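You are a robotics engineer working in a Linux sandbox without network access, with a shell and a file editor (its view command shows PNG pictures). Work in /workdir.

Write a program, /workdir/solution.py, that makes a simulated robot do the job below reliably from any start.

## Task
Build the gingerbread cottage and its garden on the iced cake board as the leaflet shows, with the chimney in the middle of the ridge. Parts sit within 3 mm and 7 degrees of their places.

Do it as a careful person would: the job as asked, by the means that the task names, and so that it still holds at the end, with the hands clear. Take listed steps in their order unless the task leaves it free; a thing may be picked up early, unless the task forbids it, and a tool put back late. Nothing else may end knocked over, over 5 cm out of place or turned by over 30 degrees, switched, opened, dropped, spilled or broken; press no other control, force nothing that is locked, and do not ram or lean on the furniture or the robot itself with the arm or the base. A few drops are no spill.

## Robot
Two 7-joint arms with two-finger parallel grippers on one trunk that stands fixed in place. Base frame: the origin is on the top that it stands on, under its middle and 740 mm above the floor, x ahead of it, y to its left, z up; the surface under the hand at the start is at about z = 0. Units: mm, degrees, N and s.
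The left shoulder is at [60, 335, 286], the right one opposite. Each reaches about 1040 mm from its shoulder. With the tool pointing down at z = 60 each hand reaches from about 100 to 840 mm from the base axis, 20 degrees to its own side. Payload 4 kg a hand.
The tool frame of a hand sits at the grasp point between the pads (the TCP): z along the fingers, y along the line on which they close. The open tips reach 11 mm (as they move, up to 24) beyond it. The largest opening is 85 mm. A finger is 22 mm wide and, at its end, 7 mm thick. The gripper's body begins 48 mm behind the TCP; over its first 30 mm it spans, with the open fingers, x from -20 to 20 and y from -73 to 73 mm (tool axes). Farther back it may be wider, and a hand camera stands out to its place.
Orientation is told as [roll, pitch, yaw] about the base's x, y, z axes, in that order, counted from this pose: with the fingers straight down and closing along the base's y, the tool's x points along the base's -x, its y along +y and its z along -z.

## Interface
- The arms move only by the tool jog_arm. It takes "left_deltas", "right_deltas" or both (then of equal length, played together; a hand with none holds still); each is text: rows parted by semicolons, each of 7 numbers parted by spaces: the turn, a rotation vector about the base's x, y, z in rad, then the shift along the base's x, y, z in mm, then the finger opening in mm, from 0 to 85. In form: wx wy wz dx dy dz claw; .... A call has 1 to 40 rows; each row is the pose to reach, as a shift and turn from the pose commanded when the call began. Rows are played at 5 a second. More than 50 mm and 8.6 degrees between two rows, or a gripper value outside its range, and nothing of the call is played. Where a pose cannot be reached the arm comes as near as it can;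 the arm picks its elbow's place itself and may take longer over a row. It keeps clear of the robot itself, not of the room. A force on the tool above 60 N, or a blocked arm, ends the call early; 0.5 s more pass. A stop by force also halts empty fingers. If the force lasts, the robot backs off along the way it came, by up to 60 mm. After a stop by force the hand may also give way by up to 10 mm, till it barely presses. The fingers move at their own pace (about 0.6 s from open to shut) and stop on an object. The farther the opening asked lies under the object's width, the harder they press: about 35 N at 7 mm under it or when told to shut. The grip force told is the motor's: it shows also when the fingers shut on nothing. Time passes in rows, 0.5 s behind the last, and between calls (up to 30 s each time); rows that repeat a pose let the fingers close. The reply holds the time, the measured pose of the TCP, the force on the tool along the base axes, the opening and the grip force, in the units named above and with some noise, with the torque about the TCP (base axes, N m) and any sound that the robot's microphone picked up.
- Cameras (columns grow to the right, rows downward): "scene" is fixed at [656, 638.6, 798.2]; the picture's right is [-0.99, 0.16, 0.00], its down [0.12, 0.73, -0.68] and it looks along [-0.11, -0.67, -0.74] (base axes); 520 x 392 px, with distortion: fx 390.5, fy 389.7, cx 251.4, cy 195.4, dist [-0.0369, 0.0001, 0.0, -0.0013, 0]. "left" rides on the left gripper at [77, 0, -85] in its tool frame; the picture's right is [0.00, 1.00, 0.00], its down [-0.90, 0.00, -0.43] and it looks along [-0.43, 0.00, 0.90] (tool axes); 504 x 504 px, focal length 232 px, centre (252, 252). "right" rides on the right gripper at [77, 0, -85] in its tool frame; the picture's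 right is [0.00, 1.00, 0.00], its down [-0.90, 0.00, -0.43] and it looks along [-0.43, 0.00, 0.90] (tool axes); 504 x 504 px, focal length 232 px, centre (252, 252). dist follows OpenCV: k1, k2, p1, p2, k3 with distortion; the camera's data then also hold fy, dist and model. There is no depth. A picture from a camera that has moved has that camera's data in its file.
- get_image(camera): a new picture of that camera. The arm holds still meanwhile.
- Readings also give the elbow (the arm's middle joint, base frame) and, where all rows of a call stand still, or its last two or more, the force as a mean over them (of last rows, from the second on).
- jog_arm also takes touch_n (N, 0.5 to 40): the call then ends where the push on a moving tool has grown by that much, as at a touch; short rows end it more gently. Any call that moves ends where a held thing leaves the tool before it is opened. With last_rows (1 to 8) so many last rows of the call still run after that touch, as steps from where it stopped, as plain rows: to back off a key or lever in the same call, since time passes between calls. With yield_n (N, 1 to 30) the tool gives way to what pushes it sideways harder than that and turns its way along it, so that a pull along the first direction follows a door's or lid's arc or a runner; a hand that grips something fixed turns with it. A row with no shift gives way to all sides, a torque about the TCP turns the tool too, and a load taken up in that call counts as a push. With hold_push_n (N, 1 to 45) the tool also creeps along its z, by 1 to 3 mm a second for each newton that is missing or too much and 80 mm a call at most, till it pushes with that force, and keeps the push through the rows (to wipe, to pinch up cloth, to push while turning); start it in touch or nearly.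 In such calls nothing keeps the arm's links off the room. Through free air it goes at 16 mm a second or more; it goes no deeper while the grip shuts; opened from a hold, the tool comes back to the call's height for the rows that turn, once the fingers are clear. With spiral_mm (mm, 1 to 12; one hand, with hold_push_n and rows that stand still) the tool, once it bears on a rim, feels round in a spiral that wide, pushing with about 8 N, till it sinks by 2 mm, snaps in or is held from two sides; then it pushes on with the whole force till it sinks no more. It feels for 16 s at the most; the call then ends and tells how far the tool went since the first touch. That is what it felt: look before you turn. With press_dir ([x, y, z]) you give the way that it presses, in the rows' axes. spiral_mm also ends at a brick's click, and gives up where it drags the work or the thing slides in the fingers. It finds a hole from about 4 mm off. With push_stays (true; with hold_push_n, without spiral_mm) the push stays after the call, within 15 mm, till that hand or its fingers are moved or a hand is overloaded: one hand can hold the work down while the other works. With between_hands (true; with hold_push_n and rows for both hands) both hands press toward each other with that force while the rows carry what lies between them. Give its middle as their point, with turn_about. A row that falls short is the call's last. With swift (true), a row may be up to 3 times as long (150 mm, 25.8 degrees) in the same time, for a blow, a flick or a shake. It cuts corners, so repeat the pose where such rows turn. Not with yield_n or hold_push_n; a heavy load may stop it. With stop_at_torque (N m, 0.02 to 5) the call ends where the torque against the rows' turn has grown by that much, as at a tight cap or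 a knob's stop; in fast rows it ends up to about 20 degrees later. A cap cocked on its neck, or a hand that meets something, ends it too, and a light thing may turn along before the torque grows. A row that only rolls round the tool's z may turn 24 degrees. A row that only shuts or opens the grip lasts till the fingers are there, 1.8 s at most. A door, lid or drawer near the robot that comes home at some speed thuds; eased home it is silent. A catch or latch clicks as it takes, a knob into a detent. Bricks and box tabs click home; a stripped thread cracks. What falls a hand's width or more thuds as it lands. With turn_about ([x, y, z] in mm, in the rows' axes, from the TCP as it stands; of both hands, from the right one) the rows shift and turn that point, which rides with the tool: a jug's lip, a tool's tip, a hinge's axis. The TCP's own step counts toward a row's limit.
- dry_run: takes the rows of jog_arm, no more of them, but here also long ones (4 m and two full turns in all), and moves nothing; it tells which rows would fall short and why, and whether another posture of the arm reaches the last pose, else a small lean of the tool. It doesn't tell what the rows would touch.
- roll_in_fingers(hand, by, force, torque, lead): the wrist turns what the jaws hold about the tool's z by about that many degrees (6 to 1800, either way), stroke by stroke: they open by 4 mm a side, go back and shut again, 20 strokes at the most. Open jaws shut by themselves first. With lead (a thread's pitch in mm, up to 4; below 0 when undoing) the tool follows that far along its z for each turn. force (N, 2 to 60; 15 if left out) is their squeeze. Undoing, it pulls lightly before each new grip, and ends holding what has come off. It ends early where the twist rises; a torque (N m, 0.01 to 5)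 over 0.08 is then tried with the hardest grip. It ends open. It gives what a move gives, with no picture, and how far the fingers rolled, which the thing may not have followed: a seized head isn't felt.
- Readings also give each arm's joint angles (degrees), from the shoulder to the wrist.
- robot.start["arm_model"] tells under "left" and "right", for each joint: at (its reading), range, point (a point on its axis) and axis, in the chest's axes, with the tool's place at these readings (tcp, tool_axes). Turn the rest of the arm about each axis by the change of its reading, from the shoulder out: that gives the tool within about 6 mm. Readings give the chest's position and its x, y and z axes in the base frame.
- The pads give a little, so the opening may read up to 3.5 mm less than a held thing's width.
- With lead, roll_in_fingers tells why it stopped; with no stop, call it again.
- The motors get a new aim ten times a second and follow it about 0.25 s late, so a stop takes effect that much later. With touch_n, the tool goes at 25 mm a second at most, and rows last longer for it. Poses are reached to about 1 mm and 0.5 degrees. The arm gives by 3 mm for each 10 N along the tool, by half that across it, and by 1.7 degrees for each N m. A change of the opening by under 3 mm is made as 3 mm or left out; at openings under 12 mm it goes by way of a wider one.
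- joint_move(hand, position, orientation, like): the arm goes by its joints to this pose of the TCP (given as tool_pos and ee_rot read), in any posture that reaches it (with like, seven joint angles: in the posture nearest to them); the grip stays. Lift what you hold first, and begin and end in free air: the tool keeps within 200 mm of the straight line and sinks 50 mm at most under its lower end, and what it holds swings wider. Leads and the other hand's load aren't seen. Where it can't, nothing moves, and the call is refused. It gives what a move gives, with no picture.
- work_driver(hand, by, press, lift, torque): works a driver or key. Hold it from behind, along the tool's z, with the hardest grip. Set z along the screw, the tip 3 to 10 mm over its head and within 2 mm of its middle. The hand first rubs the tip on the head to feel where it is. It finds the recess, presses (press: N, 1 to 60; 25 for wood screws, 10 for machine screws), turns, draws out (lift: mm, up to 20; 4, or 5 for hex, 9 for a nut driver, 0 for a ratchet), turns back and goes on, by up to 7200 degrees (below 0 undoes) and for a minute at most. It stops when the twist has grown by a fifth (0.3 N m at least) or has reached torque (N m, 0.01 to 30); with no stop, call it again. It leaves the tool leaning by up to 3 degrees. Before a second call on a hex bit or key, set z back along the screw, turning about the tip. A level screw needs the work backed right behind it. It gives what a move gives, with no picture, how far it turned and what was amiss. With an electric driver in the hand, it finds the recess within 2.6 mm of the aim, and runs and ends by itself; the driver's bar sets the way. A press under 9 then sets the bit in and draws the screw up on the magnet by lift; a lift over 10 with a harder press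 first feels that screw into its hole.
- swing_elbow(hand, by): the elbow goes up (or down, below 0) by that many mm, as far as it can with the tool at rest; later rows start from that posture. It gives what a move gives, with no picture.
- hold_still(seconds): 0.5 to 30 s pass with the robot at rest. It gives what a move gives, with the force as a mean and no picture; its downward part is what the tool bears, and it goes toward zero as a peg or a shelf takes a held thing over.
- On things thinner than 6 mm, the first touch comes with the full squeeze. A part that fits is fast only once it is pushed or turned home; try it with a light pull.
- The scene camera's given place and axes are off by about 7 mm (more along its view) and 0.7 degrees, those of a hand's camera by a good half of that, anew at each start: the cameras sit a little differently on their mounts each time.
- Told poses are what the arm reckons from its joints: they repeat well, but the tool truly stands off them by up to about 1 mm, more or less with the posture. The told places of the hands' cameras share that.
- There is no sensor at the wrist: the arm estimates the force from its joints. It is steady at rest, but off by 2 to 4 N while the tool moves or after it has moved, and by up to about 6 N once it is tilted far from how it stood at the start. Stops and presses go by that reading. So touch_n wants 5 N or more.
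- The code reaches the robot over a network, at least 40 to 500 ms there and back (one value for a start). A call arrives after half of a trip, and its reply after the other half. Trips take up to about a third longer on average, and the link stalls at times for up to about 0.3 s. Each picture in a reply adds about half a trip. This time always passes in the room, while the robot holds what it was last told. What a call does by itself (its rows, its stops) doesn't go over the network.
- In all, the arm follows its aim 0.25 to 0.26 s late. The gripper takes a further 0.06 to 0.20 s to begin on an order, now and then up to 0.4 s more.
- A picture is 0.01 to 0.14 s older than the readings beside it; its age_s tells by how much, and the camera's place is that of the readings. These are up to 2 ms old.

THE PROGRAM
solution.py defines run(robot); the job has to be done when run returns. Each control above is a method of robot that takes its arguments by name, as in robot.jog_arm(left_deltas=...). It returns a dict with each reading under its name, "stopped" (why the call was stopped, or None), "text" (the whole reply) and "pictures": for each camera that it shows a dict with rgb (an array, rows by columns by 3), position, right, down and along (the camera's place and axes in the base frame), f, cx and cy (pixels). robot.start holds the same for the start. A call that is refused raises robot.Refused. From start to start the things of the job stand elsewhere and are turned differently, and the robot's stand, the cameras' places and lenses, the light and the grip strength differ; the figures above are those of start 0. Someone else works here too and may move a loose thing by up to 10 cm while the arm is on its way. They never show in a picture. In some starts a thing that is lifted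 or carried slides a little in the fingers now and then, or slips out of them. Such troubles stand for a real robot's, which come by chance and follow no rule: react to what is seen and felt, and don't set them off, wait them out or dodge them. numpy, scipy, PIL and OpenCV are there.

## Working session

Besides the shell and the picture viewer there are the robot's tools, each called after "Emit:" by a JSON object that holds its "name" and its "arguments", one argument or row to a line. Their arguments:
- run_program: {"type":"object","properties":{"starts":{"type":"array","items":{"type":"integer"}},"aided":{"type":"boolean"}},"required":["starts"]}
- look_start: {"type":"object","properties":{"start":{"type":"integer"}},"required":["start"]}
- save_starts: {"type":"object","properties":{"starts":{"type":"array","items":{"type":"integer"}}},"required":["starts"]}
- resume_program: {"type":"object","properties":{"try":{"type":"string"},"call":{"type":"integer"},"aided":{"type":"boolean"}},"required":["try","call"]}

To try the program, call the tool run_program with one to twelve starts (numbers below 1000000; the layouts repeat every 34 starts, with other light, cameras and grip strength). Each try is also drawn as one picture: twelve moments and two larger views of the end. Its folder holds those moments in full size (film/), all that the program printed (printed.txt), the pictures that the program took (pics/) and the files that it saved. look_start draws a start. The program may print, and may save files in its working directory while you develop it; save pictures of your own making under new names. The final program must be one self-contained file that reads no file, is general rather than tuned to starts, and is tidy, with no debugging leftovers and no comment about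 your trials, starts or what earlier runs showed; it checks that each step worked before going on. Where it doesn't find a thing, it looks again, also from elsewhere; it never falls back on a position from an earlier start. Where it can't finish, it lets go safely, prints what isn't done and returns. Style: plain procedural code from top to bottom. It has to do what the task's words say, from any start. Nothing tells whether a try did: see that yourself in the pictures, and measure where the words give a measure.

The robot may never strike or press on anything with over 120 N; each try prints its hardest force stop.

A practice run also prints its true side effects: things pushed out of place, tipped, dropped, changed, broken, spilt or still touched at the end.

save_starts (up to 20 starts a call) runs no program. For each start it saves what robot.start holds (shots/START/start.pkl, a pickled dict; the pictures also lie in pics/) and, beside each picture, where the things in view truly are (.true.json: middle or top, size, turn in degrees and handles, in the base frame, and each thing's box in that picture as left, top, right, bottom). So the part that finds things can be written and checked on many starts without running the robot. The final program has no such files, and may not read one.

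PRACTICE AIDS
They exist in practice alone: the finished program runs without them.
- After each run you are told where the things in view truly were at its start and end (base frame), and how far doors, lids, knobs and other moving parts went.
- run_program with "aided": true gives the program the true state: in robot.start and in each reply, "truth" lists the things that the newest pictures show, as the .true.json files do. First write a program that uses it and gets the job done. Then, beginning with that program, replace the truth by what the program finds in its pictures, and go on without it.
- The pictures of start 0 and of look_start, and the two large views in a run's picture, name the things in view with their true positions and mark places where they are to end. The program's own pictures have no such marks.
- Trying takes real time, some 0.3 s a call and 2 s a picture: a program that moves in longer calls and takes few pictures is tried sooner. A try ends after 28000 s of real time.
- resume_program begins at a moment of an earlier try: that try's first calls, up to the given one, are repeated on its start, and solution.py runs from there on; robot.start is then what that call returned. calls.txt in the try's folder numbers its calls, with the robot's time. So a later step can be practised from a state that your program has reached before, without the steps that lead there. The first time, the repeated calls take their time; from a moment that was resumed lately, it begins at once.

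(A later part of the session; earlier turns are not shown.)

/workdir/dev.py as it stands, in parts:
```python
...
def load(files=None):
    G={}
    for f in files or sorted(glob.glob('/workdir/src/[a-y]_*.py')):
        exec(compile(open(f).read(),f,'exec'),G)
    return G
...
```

View /workdir/tmp/b.png

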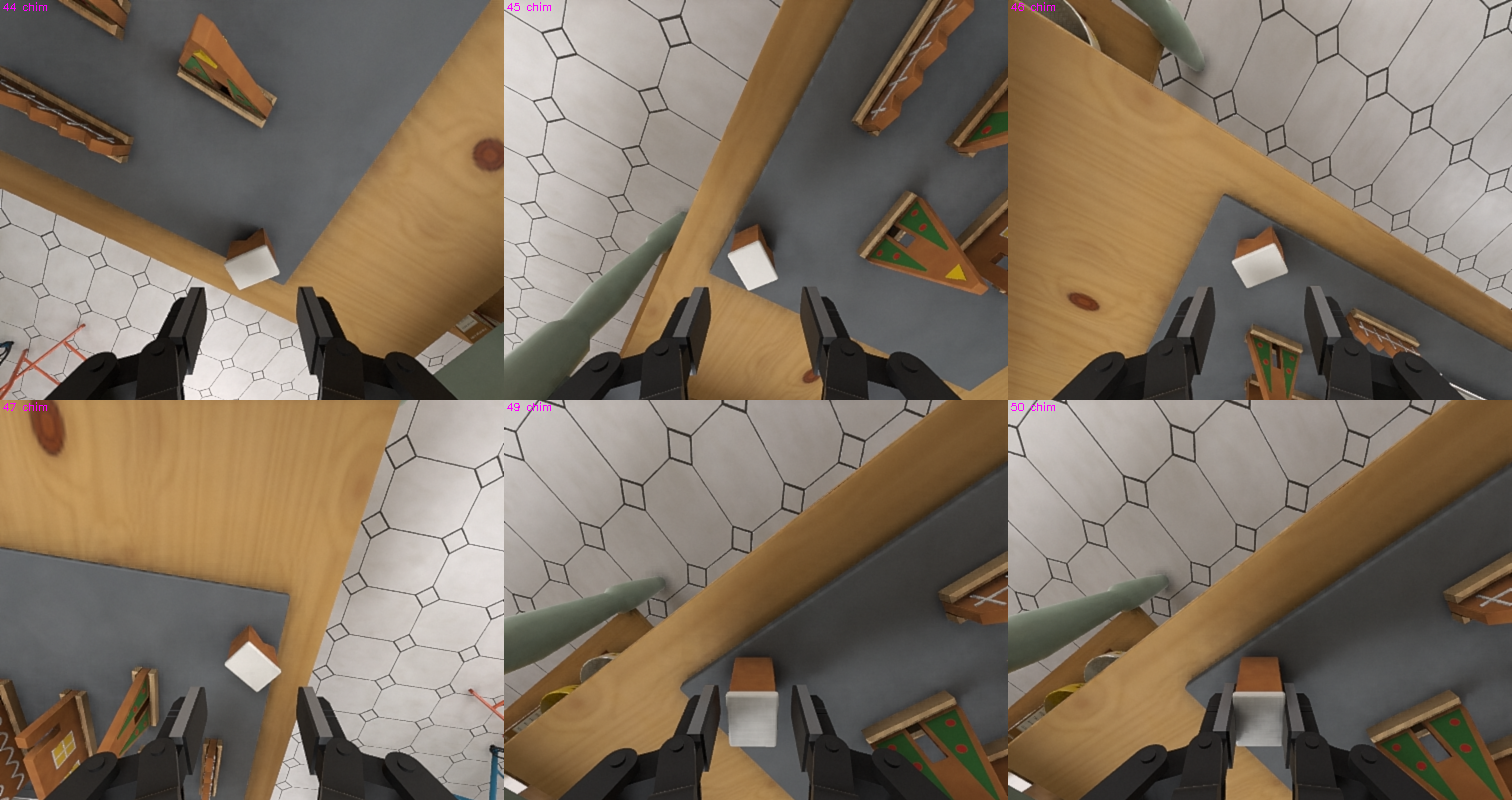

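```bash
cd /workdir && ls -la . src tmp runs && cat src/a_geometry.py src/b_model.py src/c_vision.py dev.py head.py
```

```text
.:
total 56
drwxr-xr-x  8 agent agent 4096 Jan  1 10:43 .
drwxr-xr-x 22 root  root  4096 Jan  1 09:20 ..
-rw-r--r--  1 agent agent  625 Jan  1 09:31 camlib.py
-rw-r--r--  1 agent agent  747 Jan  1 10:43 dev.py
-rw-r--r--  1 agent agent 1517 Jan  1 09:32 head.py
-rw-r--r--  1 agent agent  369 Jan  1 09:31 lib_truth.py
drwxr-xr-x  2 agent agent 4096 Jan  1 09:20 pics
drwxr-xr-x 11 agent agent 4096 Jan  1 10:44 runs
drwxr-xr-x 35 agent agent 4096 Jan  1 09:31 shots
-rw-r--r--  1 agent agent  844 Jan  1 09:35 show.py
-rw-r--r--  1 agent agent 3798 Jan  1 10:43 solution.py
drwxr-xr-x  2 agent agent 4096 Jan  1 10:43 src
drwxr-xr-x  3 agent agent 4096 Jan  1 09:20 start0
drwxr-xr-x  2 agent agent 4096 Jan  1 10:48 tmp

runs:
total 44
drwxr-xr-x 11 agent agent 4096 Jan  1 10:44 .
drwxr-xr-x  8 agent agent 4096 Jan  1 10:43 ..
drwxr-xr-x  3 agent agent 4096 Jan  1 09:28 002_start1
drwxr-xr-x  4 agent agent 4096 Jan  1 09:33 004_start0
drwxr-xr-x  4 agent agent 4096 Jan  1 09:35 005_start0
drwxr-xr-x  4 agent agent 4096 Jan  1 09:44 006_start7
drwxr-xr-x  4 agent agent 4096 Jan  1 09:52 007_start7
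drwxr-xr-x  4 agent agent 4096 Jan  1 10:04 008_start10
drwxr-xr-x  4 agent agent 4096 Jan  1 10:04 008_start7
drwxr-xr-x  4 agent agent 4096 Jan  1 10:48 009_start10
drwxr-xr-x  4 agent agent 4096 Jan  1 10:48 009_start2

src:
total 28
drwxr-xr-x 2 agent agent 4096 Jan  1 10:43 .
drwxr-xr-x 8 agent agent 4096 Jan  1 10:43 ..
-rw-r--r-- 1 agent agent 1186 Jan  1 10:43 a_geometry.py
-rw-r--r-- 1 agent agent 2773 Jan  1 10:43 b_model.py
-rw-r--r-- 1 agent agent 9551 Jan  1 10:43 c_vision.py

tmp:
total 50024
drwxr-xr-x 2 agent agent     4096 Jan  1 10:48 .
drwxr-xr-x 8 agent agent     4096 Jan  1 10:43 ..
-rw-r--r-- 1 agent agent  2549005 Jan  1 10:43 a.png
-rw-r--r-- 1 agent agent  1514264 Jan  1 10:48 b.png
-rw-r--r-- 1 agent agent     1327 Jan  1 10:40 board.py
-rw-r--r-- 1 agent agent     4584 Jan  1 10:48 bundle.py
-rw-r--r-- 1 agent agent 36665627 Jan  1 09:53 faces.pkl
-rw-r--r-- 1 agent agent     1364 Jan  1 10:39 faces.py
-rw-r--r-- 1 agent agent      981 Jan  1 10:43 fitboard.py
-rw-r--r-- 1 agent agent  1638989 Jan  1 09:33 l0.png
-rw-r--r-- 1 agent agent  1691895 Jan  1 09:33 l1.png
-rw-r--r-- 1 agent agent  1738434 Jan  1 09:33 l2.png
-rw-r--r-- 1 agent agent      914 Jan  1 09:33 leaf.py
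-rw-r--r-- 1 agent agent  3259912 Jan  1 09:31 m.png
-rw-r--r-- 1 agent agent  2113964 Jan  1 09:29 s.png
import cv2
import numpy as np
from scipy.optimize import least_squares
from scipy.spatial.transform import Rotation

X, Y, Z = np.eye(3)
inv = np.linalg.inv
norm = np.linalg.norm


# ---------------------------------------------------------------- poses (4 x 4, mm and degrees)

def shift(x=0.0, y=0.0, z=0.0):
    pose = np.eye(4)
    pose[:3, 3] = x, y, z
    return pose


def turn(axis, degrees):
    pose = np.eye(4)
    pose[:3, :3] = Rotation.from_rotvec(np.radians(degrees) * np.asarray(axis, float)).as_matrix()
    return pose


def twist(six):
    """The pose for three shifts and a rotation vector in degrees."""
    return shift(*six[:3]) @ turn(six[3:], 1.0)


def untwist(pose):
    return np.r_[pose[:3, 3], np.degrees(Rotation.from_matrix(pose[:3, :3]).as_rotvec())]


def apply(pose, points):
    return np.asarray(points, float) @ pose[:3, :3].T + pose[:3, 3]


def heading(pose):
    return np.degrees(np.arctan2(pose[1, 0], pose[0, 0]))


def apart(a, b):
    """Distance and angle between two poses."""
    six = untwist(inv(a) @ b)
    return norm(six[:3]), norm(six[3:])


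def blend(a, b, share):
    six = untwist(inv(a) @ b)
    return a @ twist(six * share)


# ---------------------------------------------------------------- the kit
# A body is a pose and a list of prisms. A prism is an outline in x and z, with a thickness along y.
# A part's origin is the middle of its foot. On the board, x runs along the fences and the path leads to -y.

THICK = 7.0
MAT_TOP = 9.0
BOARD_TOP = 21.0
FLAT = turn(X, -90)


def prism(outline, thick, colour, at=np.eye(4)):
    outline = np.array(outline, float)
    near, far = (np.insert(outline, 1, y, axis=1) for y in (-thick / 2, thick / 2))
    starts = np.vstack([near, far, near])
    ends = np.vstack([np.roll(near, -1, 0), np.roll(far, -1, 0), far])
    return dict(outline=outline, half=thick / 2, colour=colour, at=at, low=near.min(0), high=far.max(0),
                starts=apply(at, starts), ends=apply(at, ends))


def block(size, colour, at=np.eye(4)):
    x, z = size[0] / 2, size[2] / 2
    return prism([(-x, -z), (x, -z), (x, z), (-x, z)], size[1], colour, at)


def mirrored(right_half):
    return right_half + [(-x, z) for x, z in reversed(right_half) if x != 0]


def disc(radius):
    return [(radius * np.cos(a), radius * np.sin(a)) for a in np.radians(np.arange(0, 360, 22.5))]


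def sunflower(middle):
    petals = [(r * np.sin(a), middle - r * np.cos(a))
              for a, r in zip(np.radians(np.arange(30, 181, 15)), [18, 14.5] * 6)]
    return mirrored([(15, 0), (15, 12), (5, 19), (5, middle - 14)] + [(round(x, 2), z) for x, z in petals])


def rib(length, at, colour='green', height=10.0):
    return prism(mirrored([(2.5, 0), (2.5, height - 3), (0.5, height)]), length, colour, at)


def socket(at, length, spans, play=1.0):
    """Ribs along both faces of a part, over the given spans, and one across each end."""
    ribs = [rib(b - a, at @ shift((a + b) / 2, side * 7.0) @ turn(Z, 90)) for a, b in spans for side in (-1, 1)]
    return ribs + [rib(14, at @ shift(side * (length / 2 + play + 2.5))) for side in (-1, 1)]


OUTLINES = {
    'wall': mirrored([(60, 0), (60, 58), (50.4, 58), (48.4, 54), (48.4, 29), (39.6, 29), (39.6, 54), (37.6, 58)]),
    'gable': mirrored([(33.6, 0), (35.6, 4), (35.6, 30), (44.4, 30), (44.4, 4), (46.4, 0), (61, 0), (61, 53),
                       (66, 58), (61, 63), (56, 58), (0, 114)]),
    'slab': mirrored([(39.4, 0), (39.4, 9), (48.6, 9), (48.6, 0), (62, 0), (62, 88)]),
    'lower tree': mirrored([(29, 0), (29, 10), (9.5, 66), (6.4, 66), (4.4, 62), (4.4, 33)]),
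    'upper tree': mirrored([(4.4, 34), (4.4, 4), (6.4, 0), (29, 0), (29, 10), (3, 86)]),
    'tall sunflower': sunflower(75),
    'short sunflower': sunflower(46),
    'cat': mirrored([(15, 0), (17, 10), (14, 24), (9.5, 32), (13, 39), (13, 53), (6, 47)]),
    'fence': mirrored([(40, 0), (40, 25), (32, 32), (24, 25), (16, 32), (8, 25), (0, 32)]),
}

# ---------------------------------------------------------------- seeing

# Hues as (red - green, green - blue, brightness); an edge is sought along the difference of its two sides.
HUES = {'brown': (70, 45, 0), 'green': (-65, 75, 0), 'red': (130, 0, 0), 'wood': (40, 62, 0),
        'rail': (38, 40, 0), 'icing': (0, 0, 0), 'mat': (0, 0, 0), 'snow': (0, 0, 110)}


def view_of(picture, correction=np.eye(4)):
    """A picture with its camera's pose and its colours split into hues."""
    pose = shift(*picture['position'])
    pose[:3, :3] = Rotation.from_matrix(np.array([picture[k] for k in ('right', 'down', 'along')]).T).as_matrix()
    red, green, blue = np.moveaxis(picture['rgb'].astype(np.float32), 2, 0)
    return dict(told=pose, pose=pose @ correction, rgb=picture['rgb'], hues=np.dstack([red - green, green - blue, blue]),
                focal=np.array([picture['f'], picture.get('fy', picture['f'])]),
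                centre=np.array([picture['cx'], picture['cy']]), bulge=picture.get('dist', [0.0])[0], hand=[])


def project(view, points):
    local = apply(inv(view['pose']), points)
    flat = local[..., :2] / np.maximum(local[..., 2:], 1.0)
    spread = np.minimum((flat ** 2).sum(-1, keepdims=True), 2.0)
    return flat * (1 + view['bulge'] * spread) * view['focal'] + view['centre'], local[..., 2]


def rays(view, pixels):
    flat = (np.asarray(pixels, float) - view['centre']) / view['focal']
    flat = flat / (1 + view['bulge'] * (flat ** 2).sum(-1, keepdims=True))
    return np.c_[flat, np.ones(len(flat))] @ view['pose'][:3, :3].T


def within(view, pixels, margin=2):
    rows, columns = view['rgb'].shape[:2]
    return ((pixels > margin) & (pixels < (columns - 1 - margin, rows - 1 - margin))).all(-1)


def sample(image, pixels):
    flat = pixels.reshape(-1, 2).astype(np.float32)
    padded = np.pad(flat, ((0, -len(flat) % 500 + 500), (0, 0))).reshape(-1, 500, 2)
    values = cv2.remap(image, padded, None, cv2.INTER_LINEAR, borderMode=cv2.BORDER_REPLICATE)
    return values.reshape(padded.size // 2, -1)[:len(flat)].reshape(pixels.shape[:-1] + image.shape[2:])


def inside(outline, points):
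    a, b = outline, np.roll(outline, -1, 0)
    x, z = points[:, :1], points[:, 1:]
    crossing = a[:, 0] + (z - a[:, 1]) * (b[:, 0] - a[:, 0]) / (b[:, 1] - a[:, 1] + 1e-12)
    return (((a[:, 1] > z) != (b[:, 1] > z)) & (x < crossing)).sum(1) % 2 == 1


def cast(bodies, origin, directions):
    """For each ray the depth, the body's number and the colour of the first thing that it meets."""
    depth = np.full(len(directions), np.inf)
    owner = np.full(len(directions), -1)
    colour = np.full(len(directions), 'none', dtype='U5')
    units = directions / norm(directions, axis=1, keepdims=True)
    for number, body in enumerate(bodies):
        for solid in body['prisms']:
            pose = body['pose'] @ solid['at']
            middle = apply(pose, (solid['low'] + solid['high']) / 2) - origin
            near = np.flatnonzero(middle @ middle - (units @ middle) ** 2 < norm(solid['high'] - solid['low']) ** 2 / 4)
            if not len(near):
                continue
            start = (origin - pose[:3, 3]) @ pose[:3, :3]
            way = directions[near] @ pose[:3, :3] + 1e-9
            first, second = (solid['low'] - start) / way, (solid['high'] - start) / way
            enter = np.maximum(np.minimum(first, second).max(1), 0)
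            leave = np.maximum(first, second).min(1)
            keep = (enter < leave) & (enter < depth[near])
            near, way, enter, leave = near[keep], way[keep][:, ::2], enter[keep], leave[keep]
            corner = solid['outline'] - start[::2]
            side = np.roll(corner, -1, 0) - corner
            cross = way[:, :1] * side[:, 1] - way[:, 1:] * side[:, 0] + 1e-12
            reach = (corner[:, 0] * side[:, 1] - corner[:, 1] * side[:, 0]) / cross
            share = (corner[:, 0] * way[:, 1:] - corner[:, 1] * way[:, :1]) / cross
            valid = (share >= 0) & (share <= 1) & (reach > enter[:, None] - 1e-4) & (reach < leave[:, None] + 1e-4)
            hit = np.where(inside(corner, way * enter[:, None]), enter, np.where(valid, reach, np.inf).min(1))
            better = hit < depth[near]
            depth[near[better]], owner[near[better]], colour[near[better]] = hit[better], number, solid['colour']
    return depth, owner, colour


def outline_points(view, bodies, others):
    """Points of the bodies' outlines that the view shows against a different hue."""
    starts, ends, owners = [], [], []
    for number, body in enumerate(bodies):
        for solid in body['prisms']:
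            if solid['colour'] in ('brown', 'green', 'red', 'snow'):
                starts.append(apply(body['pose'], solid['starts']))
                ends.append(apply(body['pose'], solid['ends']))
                owners += [number] * len(solid['starts'])
    starts, ends, owners = np.vstack(starts), np.vstack(ends), np.array(owners)
    (a, deep_a), (b, deep_b) = project(view, starts), project(view, ends)
    length = norm(b - a, axis=1)
    counts = np.where((deep_a > 20) & (deep_b > 20) & (length > 1.5), np.clip(length // 3, 1, 60), 0).astype(int)
    edge = np.repeat(np.arange(len(counts)), counts)
    share = (np.arange(len(edge)) - np.repeat(np.cumsum(counts) - counts, counts) + 0.5) / counts[edge]
    points = starts[edge] + share[:, None] * (ends - starts)[edge]
    pixels, deep = project(view, points)
    keep = within(view, pixels, 6)
    edge, points, pixels, deep = edge[keep], points[keep], pixels[keep], deep[keep]
    normals = (b - a)[edge][:, ::-1] * (1, -1) / length[edge, None]
    probes = pixels[:, None] + np.array([-2.0, -0.25, 0.25, 2.0])[:, None] * normals[:, None]
    found = cast(bodies + others + view['hand'], view['pose'][:3, 3], rays(view, probes.reshape(-1, 2)))
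    depth, owner, colour = (value.reshape(-1, 4) for value in found)
    hue = np.array([HUES.get(name, (np.nan,) * 3) for name in colour[:, 1:3].ravel()], float).reshape(-1, 2, 3)
    own = (owner[:, 1:3] == owners[edge, None]) & (abs(depth[:, 1:3] - deep[:, None]) < 3)
    own &= np.isin(colour[:, 1:3], ('brown', 'green', 'red', 'snow'))
    keep = own.any(1) & (colour[:, 0] == colour[:, 1]) & (colour[:, 2] == colour[:, 3])
    keep &= (norm(hue[:, 1] - hue[:, 0], axis=1) > 30) & (depth[:, 1:3].min(1) > deep - 3)
    outward = np.where(own[:, 0], 1.0, -1.0)[:, None]
    contrast = (hue[:, 0] - hue[:, 1]) * outward
    return points[keep], (normals * outward)[keep], contrast[keep], owners[edge][keep]


def edge_offsets(view, pixels, normals, contrast, reach):
    """How far along each normal the picture shows the expected edge, and whether it shows one."""
    steps = np.arange(-reach - 1.0, reach + 1.01, 0.5)
    hues = sample(view['hues'], pixels[:, None] + steps[:, None] * normals[:, None])
    level = (hues * contrast[:, None]).sum(-1) / (contrast ** 2).sum(-1, keepdims=True)
    drop = level[:, :-2] - level[:, 2:]
    drop = (drop[:, :-2] + 2 * drop[:, 1:-1] + drop[:, 2:]) / 4
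    steps = steps[2:-2]
    peak = (drop[:, 1:-1] >= drop[:, :-2]) & (drop[:, 1:-1] > drop[:, 2:])
    best = 1 + (peak * drop[:, 1:-1] * np.exp(-0.5 * (steps[1:-1] / reach) ** 2)).argmax(1)
    rows = np.arange(len(best))
    before, top, after = drop[rows, best - 1], drop[rows, best], drop[rows, best + 1]
    fine = np.clip((after - before) / (4 * top - 2 * before - 2 * after + 1e-9), -0.5, 0.5)
    return steps[best] + 0.5 * fine, peak[rows, best - 1] & (top > 0.09)


def fit(views, bodies, others, slack, reaches=(6, 4, 2.5, 2)):
    """Moves the bodies as one till their outlines lie on the pictures' edges.

    slack holds the expected errors along and about the first body's axes. The result holds the share of the
    outline that matches, the number of points on it and the remaining uncertainty."""
    moved, slack = np.zeros(7), np.r_[np.maximum(slack, 1e-4), 0.3]
    result = dict(match=0.0, count=0, doubt=slack[:6])
    for reach in reaches:
        base = bodies[0]['pose']
        rows, misses, count = [], [], 0
        for view in views:
            points, normals, contrast, _ = outline_points(view, bodies, others)
            if not len(points):
                continue
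            pixels = project(view, points)[0]
            offsets, seen = edge_offsets(view, pixels, normals, contrast, reach)
            local = apply(inv(base), points)
            slopes = [((project(view, apply(base @ twist(step), local))[0] - pixels) * normals).sum(1) / 0.01
                      for step in 0.01 * np.eye(6)]
            rows.append(np.c_[np.transpose(slopes), np.ones(len(points))][seen])
            misses.append(offsets[seen])
            count += len(points)
        if sum(map(len, misses)) < 8:
            return dict(result, match=0.0, count=count)
        rows, misses, step = np.vstack(rows), np.concatenate(misses), np.zeros(7)
        moved[6] = 0.0
        for width in np.geomspace(reach, max(reach / 5, 0.4), 6):
            weights = 1 / (1 + ((misses - rows @ step) / width) ** 2) ** 2
            information = (rows.T * weights) @ rows + np.diag(slack ** -2.0)
            step = np.linalg.solve(information, (rows.T * weights) @ misses - moved / slack ** 2)
        moved += step
        change = base @ twist(step[:6]) @ inv(base)
        for body in bodies:
            body['pose'] = change @ body['pose']
        result = dict(match=(abs(misses - rows @ step) < 0.8).sum() / count, count=count,
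                      doubt=np.sqrt(np.diag(inv(information)))[:6])
    return result
import glob,pickle,sys,time,os
def load(files=None):
    G={}
    for f in files or sorted(glob.glob('/workdir/src/[a-y]_*.py')):
        exec(compile(open(f).read(),f,'exec'),G)
    return G
def overlay(G,view,bodies,others,k=3,crop=None):
    import cv2,numpy as np
    im=cv2.resize(view['rgb'],None,fx=k,fy=k,interpolation=cv2.INTER_CUBIC)
    pts,n,c,o=G['outline_points'](view,bodies,others)
    if len(pts):
        px=G['project'](view,pts)[0];off,seen=G['edge_offsets'](view,px,n,c,2)
        for p,d,s in zip(px,off,seen):
            q=((p+0.5)*k-0.5).round().astype(int)
            cv2.circle(im,tuple(q),1,(0,255,255) if s and abs(d)<0.8 else (255,0,255),-1)
    if crop: im=im[crop[1]*k:crop[3]*k,crop[0]*k:crop[2]*k]
    return im
import numpy as np, cv2, pickle
from scipy.spatial.transform import Rotation as Rot
R0=np.diag([-1.,1.,-1.])
S={}
def rz(a): return Rot.from_euler('z',a,degrees=True).as_matrix()
def ry(a): return Rot.from_euler('y',a,degrees=True).as_matrix()
def rx(a): return Rot.from_euler('x',a,degrees=True).as_matrix()
def pose(h):
    r=S['r'];return np.array(r[h+'_tool_pos'],float),Rot.from_euler('xyz',r[h+'_ee_rot'],degrees=True).as_matrix()@R0
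def go(robot,h,way,g=None,step=40,astep=8,**kw):
    p0,Q0=pose(h);p,Q=p0,Q0;rows=[]
    if g is not None:S[h+'g']=g
    g=S.get(h+'g',85)
    for (p1,Q1) in way:
        p1=np.array(p1,float);w=Rot.from_matrix(Q1@Q.T).as_rotvec()
        n=int(max(1,np.ceil(np.linalg.norm(p1-p)/step),np.ceil(np.degrees(np.linalg.norm(w))/astep)))
        for k in range(1,n+1):rows.append((p+(p1-p)*k/n,Rot.from_rotvec(w*k/n).as_matrix()@Q))
        p,Q=p1,Q1
    while rows:
        part,rows=rows[:20],rows[20:]
        txt=';'.join(' '.join('%.5f'%v for v in [*Rot.from_matrix(Q@Q0.T).as_rotvec(),*(p-p0),g]) for p,Q in part)
        S['r']=robot.jog_arm(**{h+'_deltas':txt},**kw)
        if S['r']['stopped']: print('STOP',S['r']['stopped']);break
        p0,Q0=part[-1]
    return S['r']
SHOTS=[]
def snap(robot,c,tag=''):
    r=robot.get_image(camera=c)
    SHOTS.append(dict(tag=tag,cam=c,pic=r['pictures'][c],r={k:v for k,v in r.items() if k!='pictures'},st={k:v for k,v in S['r'].items() if k!='pictures'}))
    pickle.dump(SHOTS,open('shots.pkl','wb'))
    return r['pictures'][c]
```

View /workdir/start0/pics/000_scene.png

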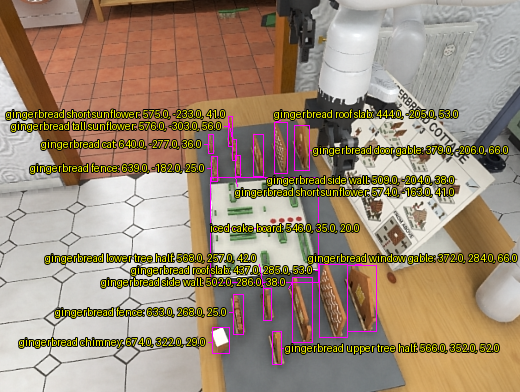

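```bash
cd /workdir && cat tmp/bundle.py show.py lib_truth.py && cat solution.py | sed -n 28,200p && python3 -c "
import json;print(json.dumps(json.load(open('shots/0/pics/000_scene.true.json')))[:3500])"; ls shots/0 shots/0/pics runs/009_start2; tail -c 3000 runs/009_start2/printed.txt
```

```text
import sys;sys.path.insert(0,'.')
from dev import *
G=load();globals().update(G)
from show import montage
np.set_printoptions(precision=2,suppress=True,linewidth=170)
src=open('src/c_vision.py').read()
a=src.index('def outline_points');b=src.index('def edge_offsets')
exec(src[a:b].replace('def outline_points','def op2').replace("edge, points, pixels, deep = edge[keep]","share=share[keep];edge, points, pixels, deep = edge[keep]").replace("owners[edge][keep]","edge[keep],share[keep]"),G)
op2=G['op2']
def edges(bodies):
    s=[];e=[]
    for b in bodies:
        for p in b['prisms']:
            if p['colour'] in('brown','green','red','snow'):s.append(apply(b['pose'],p['starts']));e.append(apply(b['pose'],p['ends']))
    return np.vstack(s),np.vstack(e)
def fine(view,px,n,off):
    st=np.arange(-2,2.01,0.25)
    c=sample(view['rgb'].astype('f4'),px[:,None]+(off[:,None]+st)[...,None]*n[:,None])
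    d=((c[:,4:]-c[:,:-4])**2).sum(-1);st=st[2:-2]
    w=np.maximum(d-0.5*d.max(1,keepdims=True),0)
    return off+(w*st).sum(1)/(w.sum(1)+1e-9)
def bundle(views,poses,mk,P,others=lambda pose:[],its=(3,2.5,2,2,2),usefine=True):
    keys=list(P)
    for reach in its:
        base=edges([dict(pose=np.eye(4),prisms=mk(P))])
        var=[edges([dict(pose=np.eye(4),prisms=mk({**P,k:P[k]+0.01}))]) for k in keys]
        n=len(keys)+6*len(views);A=[];B=[]
        for i,(v,pose) in enumerate(zip(views,poses)):
            pts,nr,con,ed,sh=op2(v,[dict(pose=pose,prisms=mk(P))],others(pose))
            px=project(v,pts)[0];off,seen=edge_offsets(v,px,nr,con,reach)
            if usefine:off=fine(v,px,nr,off)
            J=np.zeros((len(pts),n));f=lambda se:se[0][ed]+sh[:,None]*(se[1]-se[0])[ed]
            for j,se in enumerate(var):J[:,j]=((project(v,apply(pose,f(se)))[0]-px)*nr).sum(1)/0.01
            for j in range(6):J[:,len(keys)+6*i+j]=((project(v,apply(pose@twist(np.eye(6)[j]*0.01),f(base)))[0]-px)*nr).sum(1)/0.01
            A.append(J[seen]);B.append(off[seen])
        A=np.vstack(A);B=np.concatenate(B);x=np.zeros(n)
        for wd in(1.5,1,.7,.5,.5):
            w=1/(1+((B-A@x)/wd)**2)**2;x=np.linalg.solve((A.T*w)@A+np.eye(n)*1,(A.T*w)@B)
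        for j,k in enumerate(keys):P[k]+=x[j]
        for i in range(len(views)):poses[i]=poses[i]@twist(x[len(keys)+6*i:][:6])
        r=B-A@x;print(len(B),'mad',np.median(abs(r)).round(3),'in',(abs(r)<0.8).mean().round(3))
    print({k:round(float(v),2) for k,v in P.items()})
def fingermask(v,g):
    return [dict(pose=v['pose']@inv(CAM),prisms=[block((30,g+30,70),'dark',shift(0,0,-10)),block((45,150,60),'dark',shift(0,0,-45))])]
CAM=np.eye(4);CAM[:3,:3]=np.array([[0,1,0],[-.9036,0,-.4283],[-.4283,0,.9036]]).T;CAM[:3,3]=77,0,-85
if __name__=='__main__':
    P=dict(w=2.5,h=10,ch=3,tw=.5,gap=4.5,eg=1,el=14,dr=7.6,d0=-36,d1=-58,d2=-80,d3=-102,fx=85,fy=-98,fl=80,s1x=-112,s1y=0,s2x=112,s2y=-30,s3x=-112,s3y=80,sl=30,cx=-48,cy=-50,cl=34,tx=110,ty=60,t0=8,t1=29,tl=58,wr=31,wl=120,wel=14,wh=10,weh=10,ex=0,wgap=4.5,dz=.2)
    def mk(P):
        def rb(L,at,h):return prism(mirrored([(P['w'],0),(P['w'],h-P['ch']),(P['tw'],h)]),L,'green',at)
        def sk(at,L,spans,el=P['el'],h=P['h'],eh=P['h'],gap=P['gap']):
            return [rb(b-a,at@shift((a+b)/2,s*(gap+P['w']))@turn(Z,90),h) for a,b in spans for s in(-1,1)]+[rb(el,at@shift(s*(L/2+P['eg']+P['w'])),eh) for s in(-1,1)]
        pr=[block((300,240,12),'icing',shift(z=-6))]+[prism(disc(P['dr']),0.2,'red',shift(0,P[f'd{i}'],P['dz'])@FLAT) for i in range(4)]
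        for x,y,L in[(-85,P['fy'],P['fl']),(85,P['fy'],P['fl']),(P['s1x'],P['s1y'],P['sl']),(P['s2x'],P['s2y'],P['sl']),(P['s3x'],P['s3y'],P['sl']),(P['cx'],P['cy'],P['cl'])]:
            if abs(x)==85:x=np.sign(x)*P['fx']
            pr+=sk(shift(x,y),L,[(-L/2-P['ex'],L/2+P['ex'])])
        pr+=sk(shift(P['tx'],P['ty']),P['tl'],[(-P['t1'],-P['t0']),(P['t0'],P['t1'])])
        for x in(-40,40):pr+=sk(shift(x,44)@turn(Z,90),P['wl'],[(-P['wr'],P['wr'])],P['wel'],P['wh'],P['weh'],P['wgap'])
        return pr
    S=pickle.load(open('runs/009_start2/shots.pkl','rb'))
    views=[];poses=[]
    for s in S:
        if s['tag']!='board':continue
        v=view_of(s['pic']);v['hand']=fingermask(v,20)
        b=dict(pose=shift(507,-63,21)@turn(Z,90.7),prisms=mk(P))
        r=fit([v],[b],[],[9,9,5,1,1,2],(10,8,6,4,2.5,2))
        if r['match']>0.5 and r['count']>400:views.append(v);poses.append(b['pose'])
    print(len(views))
    bundle(views,poses,mk,P)
    for v,p in zip(views,poses):print(untwist(inv(shift(507,-63,21)@turn(Z,90.7))@p))
    bundle(views,poses,mk,dict(P),usefine=False,its=(2,2))
import pickle,cv2,numpy as np,sys
def montage(ims,cols,out,k=1):
    ims=[cv2.resize(i,None,fx=k,fy=k,interpolation=cv2.INTER_CUBIC) if k!=1 else i for i in ims]
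    H=max(i.shape[0] for i in ims);W=max(i.shape[1] for i in ims)
    ims=[np.pad(i,((0,H-i.shape[0]),(0,W-i.shape[1]),(0,0))) for i in ims]
    while len(ims)%cols: ims.append(np.zeros_like(ims[0]))
    cv2.imwrite(out,np.vstack([np.hstack(ims[r:r+cols]) for r in range(0,len(ims),cols)])[...,::-1])
if __name__=='__main__':
    S=pickle.load(open(sys.argv[1]+'/shots.pkl','rb'))
    idx=eval(sys.argv[2]);k=float(sys.argv[3]);cols=int(sys.argv[4])
    ims=[]
    for i in idx:
        im=S[i]['pic']['rgb'][:400].copy()
        cv2.putText(im,f"{i} {S[i]['tag']}",(2,10),0,0.35,(255,0,255),1);ims.append(im)
    montage(ims,cols,sys.argv[5] if len(sys.argv)>5 else 'tmp/a.png',k)
import json,pickle,numpy as np,os
def truth(i):
    T={}
    for c in ['scene','left','right']:
        d=json.load(open(f'shots/{i}/pics/000_{c}.true.json'))
        for t in d['things']:
            T[(t['name'],tuple(t['centre']))]=t
    return list(T.values())
def start(i): return pickle.load(open(f'shots/{i}/start.pkl','rb'))
ALL=[i for i in range(34) if i!=31]
    r=robot.get_image(camera=c)
    SHOTS.append(dict(tag=tag,cam=c,pic=r['pictures'][c],r={k:v for k,v in r.items() if k!='pictures'},st={k:v for k,v in S['r'].items() if k!='pictures'}))
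    pickle.dump(SHOTS,open('shots.pkl','wb'))
    return r['pictures'][c]
def frame(T):
    a=np.array([t for t in T if 'door gable' in t['name']][0]['centre'][:2]);b=np.array([t for t in T if 'window gable' in t['name']][0]['centre'][:2])
    v=b-a;return np.r_[(a+b)/2,0],np.degrees(np.arctan2(v[1],v[0]))-90
def run(robot):
    S['r']=robot.start
    T=robot.start['truth']
    o,ang=frame(T)
    Y={'left':0,'right':0}
    def at(h,p,yaw,tag,g=20,tilt=0):
        Q=rz(yaw)@ry(tilt)@R0;p=np.array(p,float);p0,Q0=pose(h)
        zz=max(p[2],p0[2],165)
        way=[(np.r_[p0[:2],zz],Q0),(np.r_[(p0+p)[:2]/2,zz],rz((Y[h]+yaw)/2)@R0),(np.r_[p[:2],zz],Q),(p,Q)]
        Y[h]=yaw
        go(robot,h,way,g=g)
        if tag: snap(robot,h,tag)
    for h,sg in(('left',1),('right',-1)):
        v='right' if h=='left' else 'left'
        at(v,[400,-sg*430,300],-sg*90,None)
        B=np.array([t for t in robot.get_image(camera='scene')['truth'] if 'board' in t['name']][0]['centre'],float)*[1,1,0]
        for yaw,z,d in[(60,200,0),(150,200,0),(240,200,0),(240,110,0),(150,110,0),(60,110,0)]:
            at(h,B+rz(sg*yaw)@[d,0,z],sg*yaw,'board')
        for d,yaw in[((60,60),90),((-50,60),90),((-50,-40),90),((60,-40),90),((60,-60),270),((-50,-60),270),((-50,40),270),((60,40),270)]:
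            at(h,B+[d[0],d[1]*sg,70],sg*yaw,'board')
        for u,w,z,yaw in[(0,245,170,90),(130,245,130,90),(195,275,135,90),(260,250,110,90),(130,245,160,180),(240,270,140,180),(195,275,135,270),(65,245,160,270)]:
            at(h,o+rz(ang)@[u,sg*w,z],sg*yaw+ang,'rack')
    at('right',[400,-430,300],-90,None)
    h='left'
    C=[t for t in robot.get_image(camera='scene')['truth'] if 'chim' in t['name']][0];print(C)
    c=np.array(C['centre'],float)
    for yaw in (30,120,210,280):
        at(h,c+[0,0,75],yaw,'chim',g=50)
    yaw=(C['yaw']-45)%180+45
    at(h,c+[0,0,75],yaw,'chim',g=40)
    p=c+[0,0,22];Q=rz(yaw)@R0
    go(robot,h,[(p,Q)],step=10);go(robot,h,[(p,Q)]);snap(robot,h,'chim')
    for g in np.arange(28,21,-0.4):
        robot.jog_arm(**{h+'_deltas':'0 0 0 0 0 0 34'})
        r=robot.jog_arm(**{h+'_deltas':f'0 0 0 0 0 0 {g};0 0 0 0 0 0 {g}'})
        print(round(g,1),r[h+'_finger_gap'],r[h+'_grasp_force'],r.get('heard'))
        if r.get('heard'):break
    S['r']=r;snap(robot,h,'chim')
    go(robot,h,[(p,Q)],g=40);go(robot,h,[(p+[0,0,100],Q)])
{"time_s": 0.0, "things": [{"name": "iced cake board", "centre": [546.0, 35.0, 20.0], "size": [300.0, 240.0, 22.0], "yaw": -93.0, "tilt": 0, "foot_top_z": [9.0, 31.0], "box": [210, 177, 318, 282]}, {"name": "gingerbread side wall", "centre": [509.0, -204.0, 38.0], "size": [120.0, 7.0, 58.0], "yaw": 91.0, "tilt": 0, "foot_top_z": [9.0, 67.0], "box": [253, 134, 263, 176]}, {"name": "gingerbread side wall", "centre": [502.0, 286.0, 38.0], "size": [120.0, 7.0, 58.0], "yaw": 91.0, "tilt": 0, "foot_top_z": [9.0, 67.0], "box": [292, 277, 312, 342]}, {"name": "gingerbread door gable", "centre": [379.0, -206.0, 66.0], "size": [132.0, 7.0, 114.0], "yaw": 91.0, "tilt": 0, "foot_top_z": [9.0, 123.0], "box": [294, 125, 309, 170]}, {"name":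 "gingerbread window gable", "centre": [372.0, 284.0, 66.0], "size": [132.0, 7.0, 114.0], "yaw": 91.0, "tilt": 0, "foot_top_z": [9.0, 123.0], "box": [347, 265, 376, 331]}, {"name": "gingerbread roof slab", "centre": [444.0, -205.0, 53.0], "size": [124.0, 7.0, 88.0], "yaw": 91.0, "tilt": 0, "foot_top_z": [9.0, 97.0], "box": [274, 122, 287, 173]}, {"name": "gingerbread roof slab", "centre": [437.0, 285.0, 53.0], "size": [124.0, 7.0, 88.0], "yaw": 91.0, "tilt": 0, "foot_top_z": [9.0, 97.0], "box": [319, 264, 347, 337]}, {"name": "gingerbread lower tree half", "centre": [568.0, 257.0, 42.0], "size": [58.0, 7.0, 66.0], "yaw": 91.0, "tilt": 0, "foot_top_z": [9.0, 75.0], "box": [263, 288, 271, 320]}, {"name": "gingerbread upper tree half", "centre": [566.0, 352.0, 52.0], "size": [58.0, 7.0, 86.0], "yaw": 91.0, "tilt": 0, "foot_top_z": [9.0, 95.0], "box": [272, 331, 281, 364]}, {"name": "gingerbread tall sunflower", "centre": [576.0, -303.0, 56.0], "size": [36.0, 7.0, 93.0], "yaw": 91.0, "tilt": 0, "foot_top_z": [9.0, 102.0], "box": [228, 116, 232, 146]}, {"name": "gingerbread short sunflower", "centre": [575.0, -233.0, 41.0], "size": [36.0, 7.0, 64.0], "yaw": 91.0, "tilt": 0, "foot_top_z": [9.0, 73.0], "box": [232, 139, 236, 160]}, {"name": "gingerbread short sunflower", "centre": [574.0, -163.0, 41.0], "size": [36.0, 7.0, 64.0], "yaw": 91.0, "tilt": 0, "foot_top_z": [9.0, 73.0], "box": [235, 155, 240, 176]}, {"name": "gingerbread cat", "centre": [640.0, -277.0, 36.0], "size": [34.0, 7.0, 53.0], "yaw": 91.0, "tilt": 0, "foot_top_z": [9.0, 62.0], "box": [208, 134, 213, 153]}, {"name": "gingerbread fence", "centre": [639.0, -182.0, 25.0], "size": [80.0, 7.0, 32.0], "yaw": 91.0, "tilt": 0, "foot_top_z": [9.0, 41.0], "box": [211, 156, 217, 181]}, {"name": "gingerbread fence", "centre":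 [633.0, 268.0, 25.0], "size": [80.0, 7.0, 32.0], "yaw": 91.0, "tilt": 0, "foot_top_z": [9.0, 41.0], "box": [233, 294, 243, 334]}, {"name": "gingerbread chimney", "centre": [674.0, 322.0, 29.0], "size": [32.0, 24.0, 40.0], "yaw": -75.0, "tilt": 0, "foot_top_z": [9.0, 49.0], "box": [212, 327, 229, 353]}]}
runs/009_start2:
calls.txt
film
film.png
pics
printed.txt
shots.pkl
solution.py

shots/0:
pics
start.pkl

shots/0/pics:
000_left.json
000_left.png
000_left.true.json
000_right.json
000_right.png
000_right.true.json
000_scene.json
000_scene.png
000_scene.true.json
{'name': 'gingerbread chimney', 'centre': [660.0, 314.0, 29.0], 'size': [32.0, 24.0, 40.0], 'yaw': 145.0, 'tilt': 0, 'foot_top_z': [9.0, 49.0]}
28.0 27.7 0.0 None
27.6 27.7 0.0 None
27.2 26.9 0.0 None
26.8 26.9 0.1 None
26.4 26.9 0.0 None
26.0 25.5 0.1 None
25.6 25.5 0.1 None
25.2 24.9 0.1 None
24.8 24.9 0.0 None
24.4 24.9 0.0 None
24.0 23.5 0.0 None
23.6 23.5 0.0 None
23.2 23.5 1.4 None
22.8 23.5 3.5 None
22.4 23.5 3.8 None
22.0 23.5 3.4 None
21.6 23.5 6.4 None
21.2 23.5 7.1 None
```

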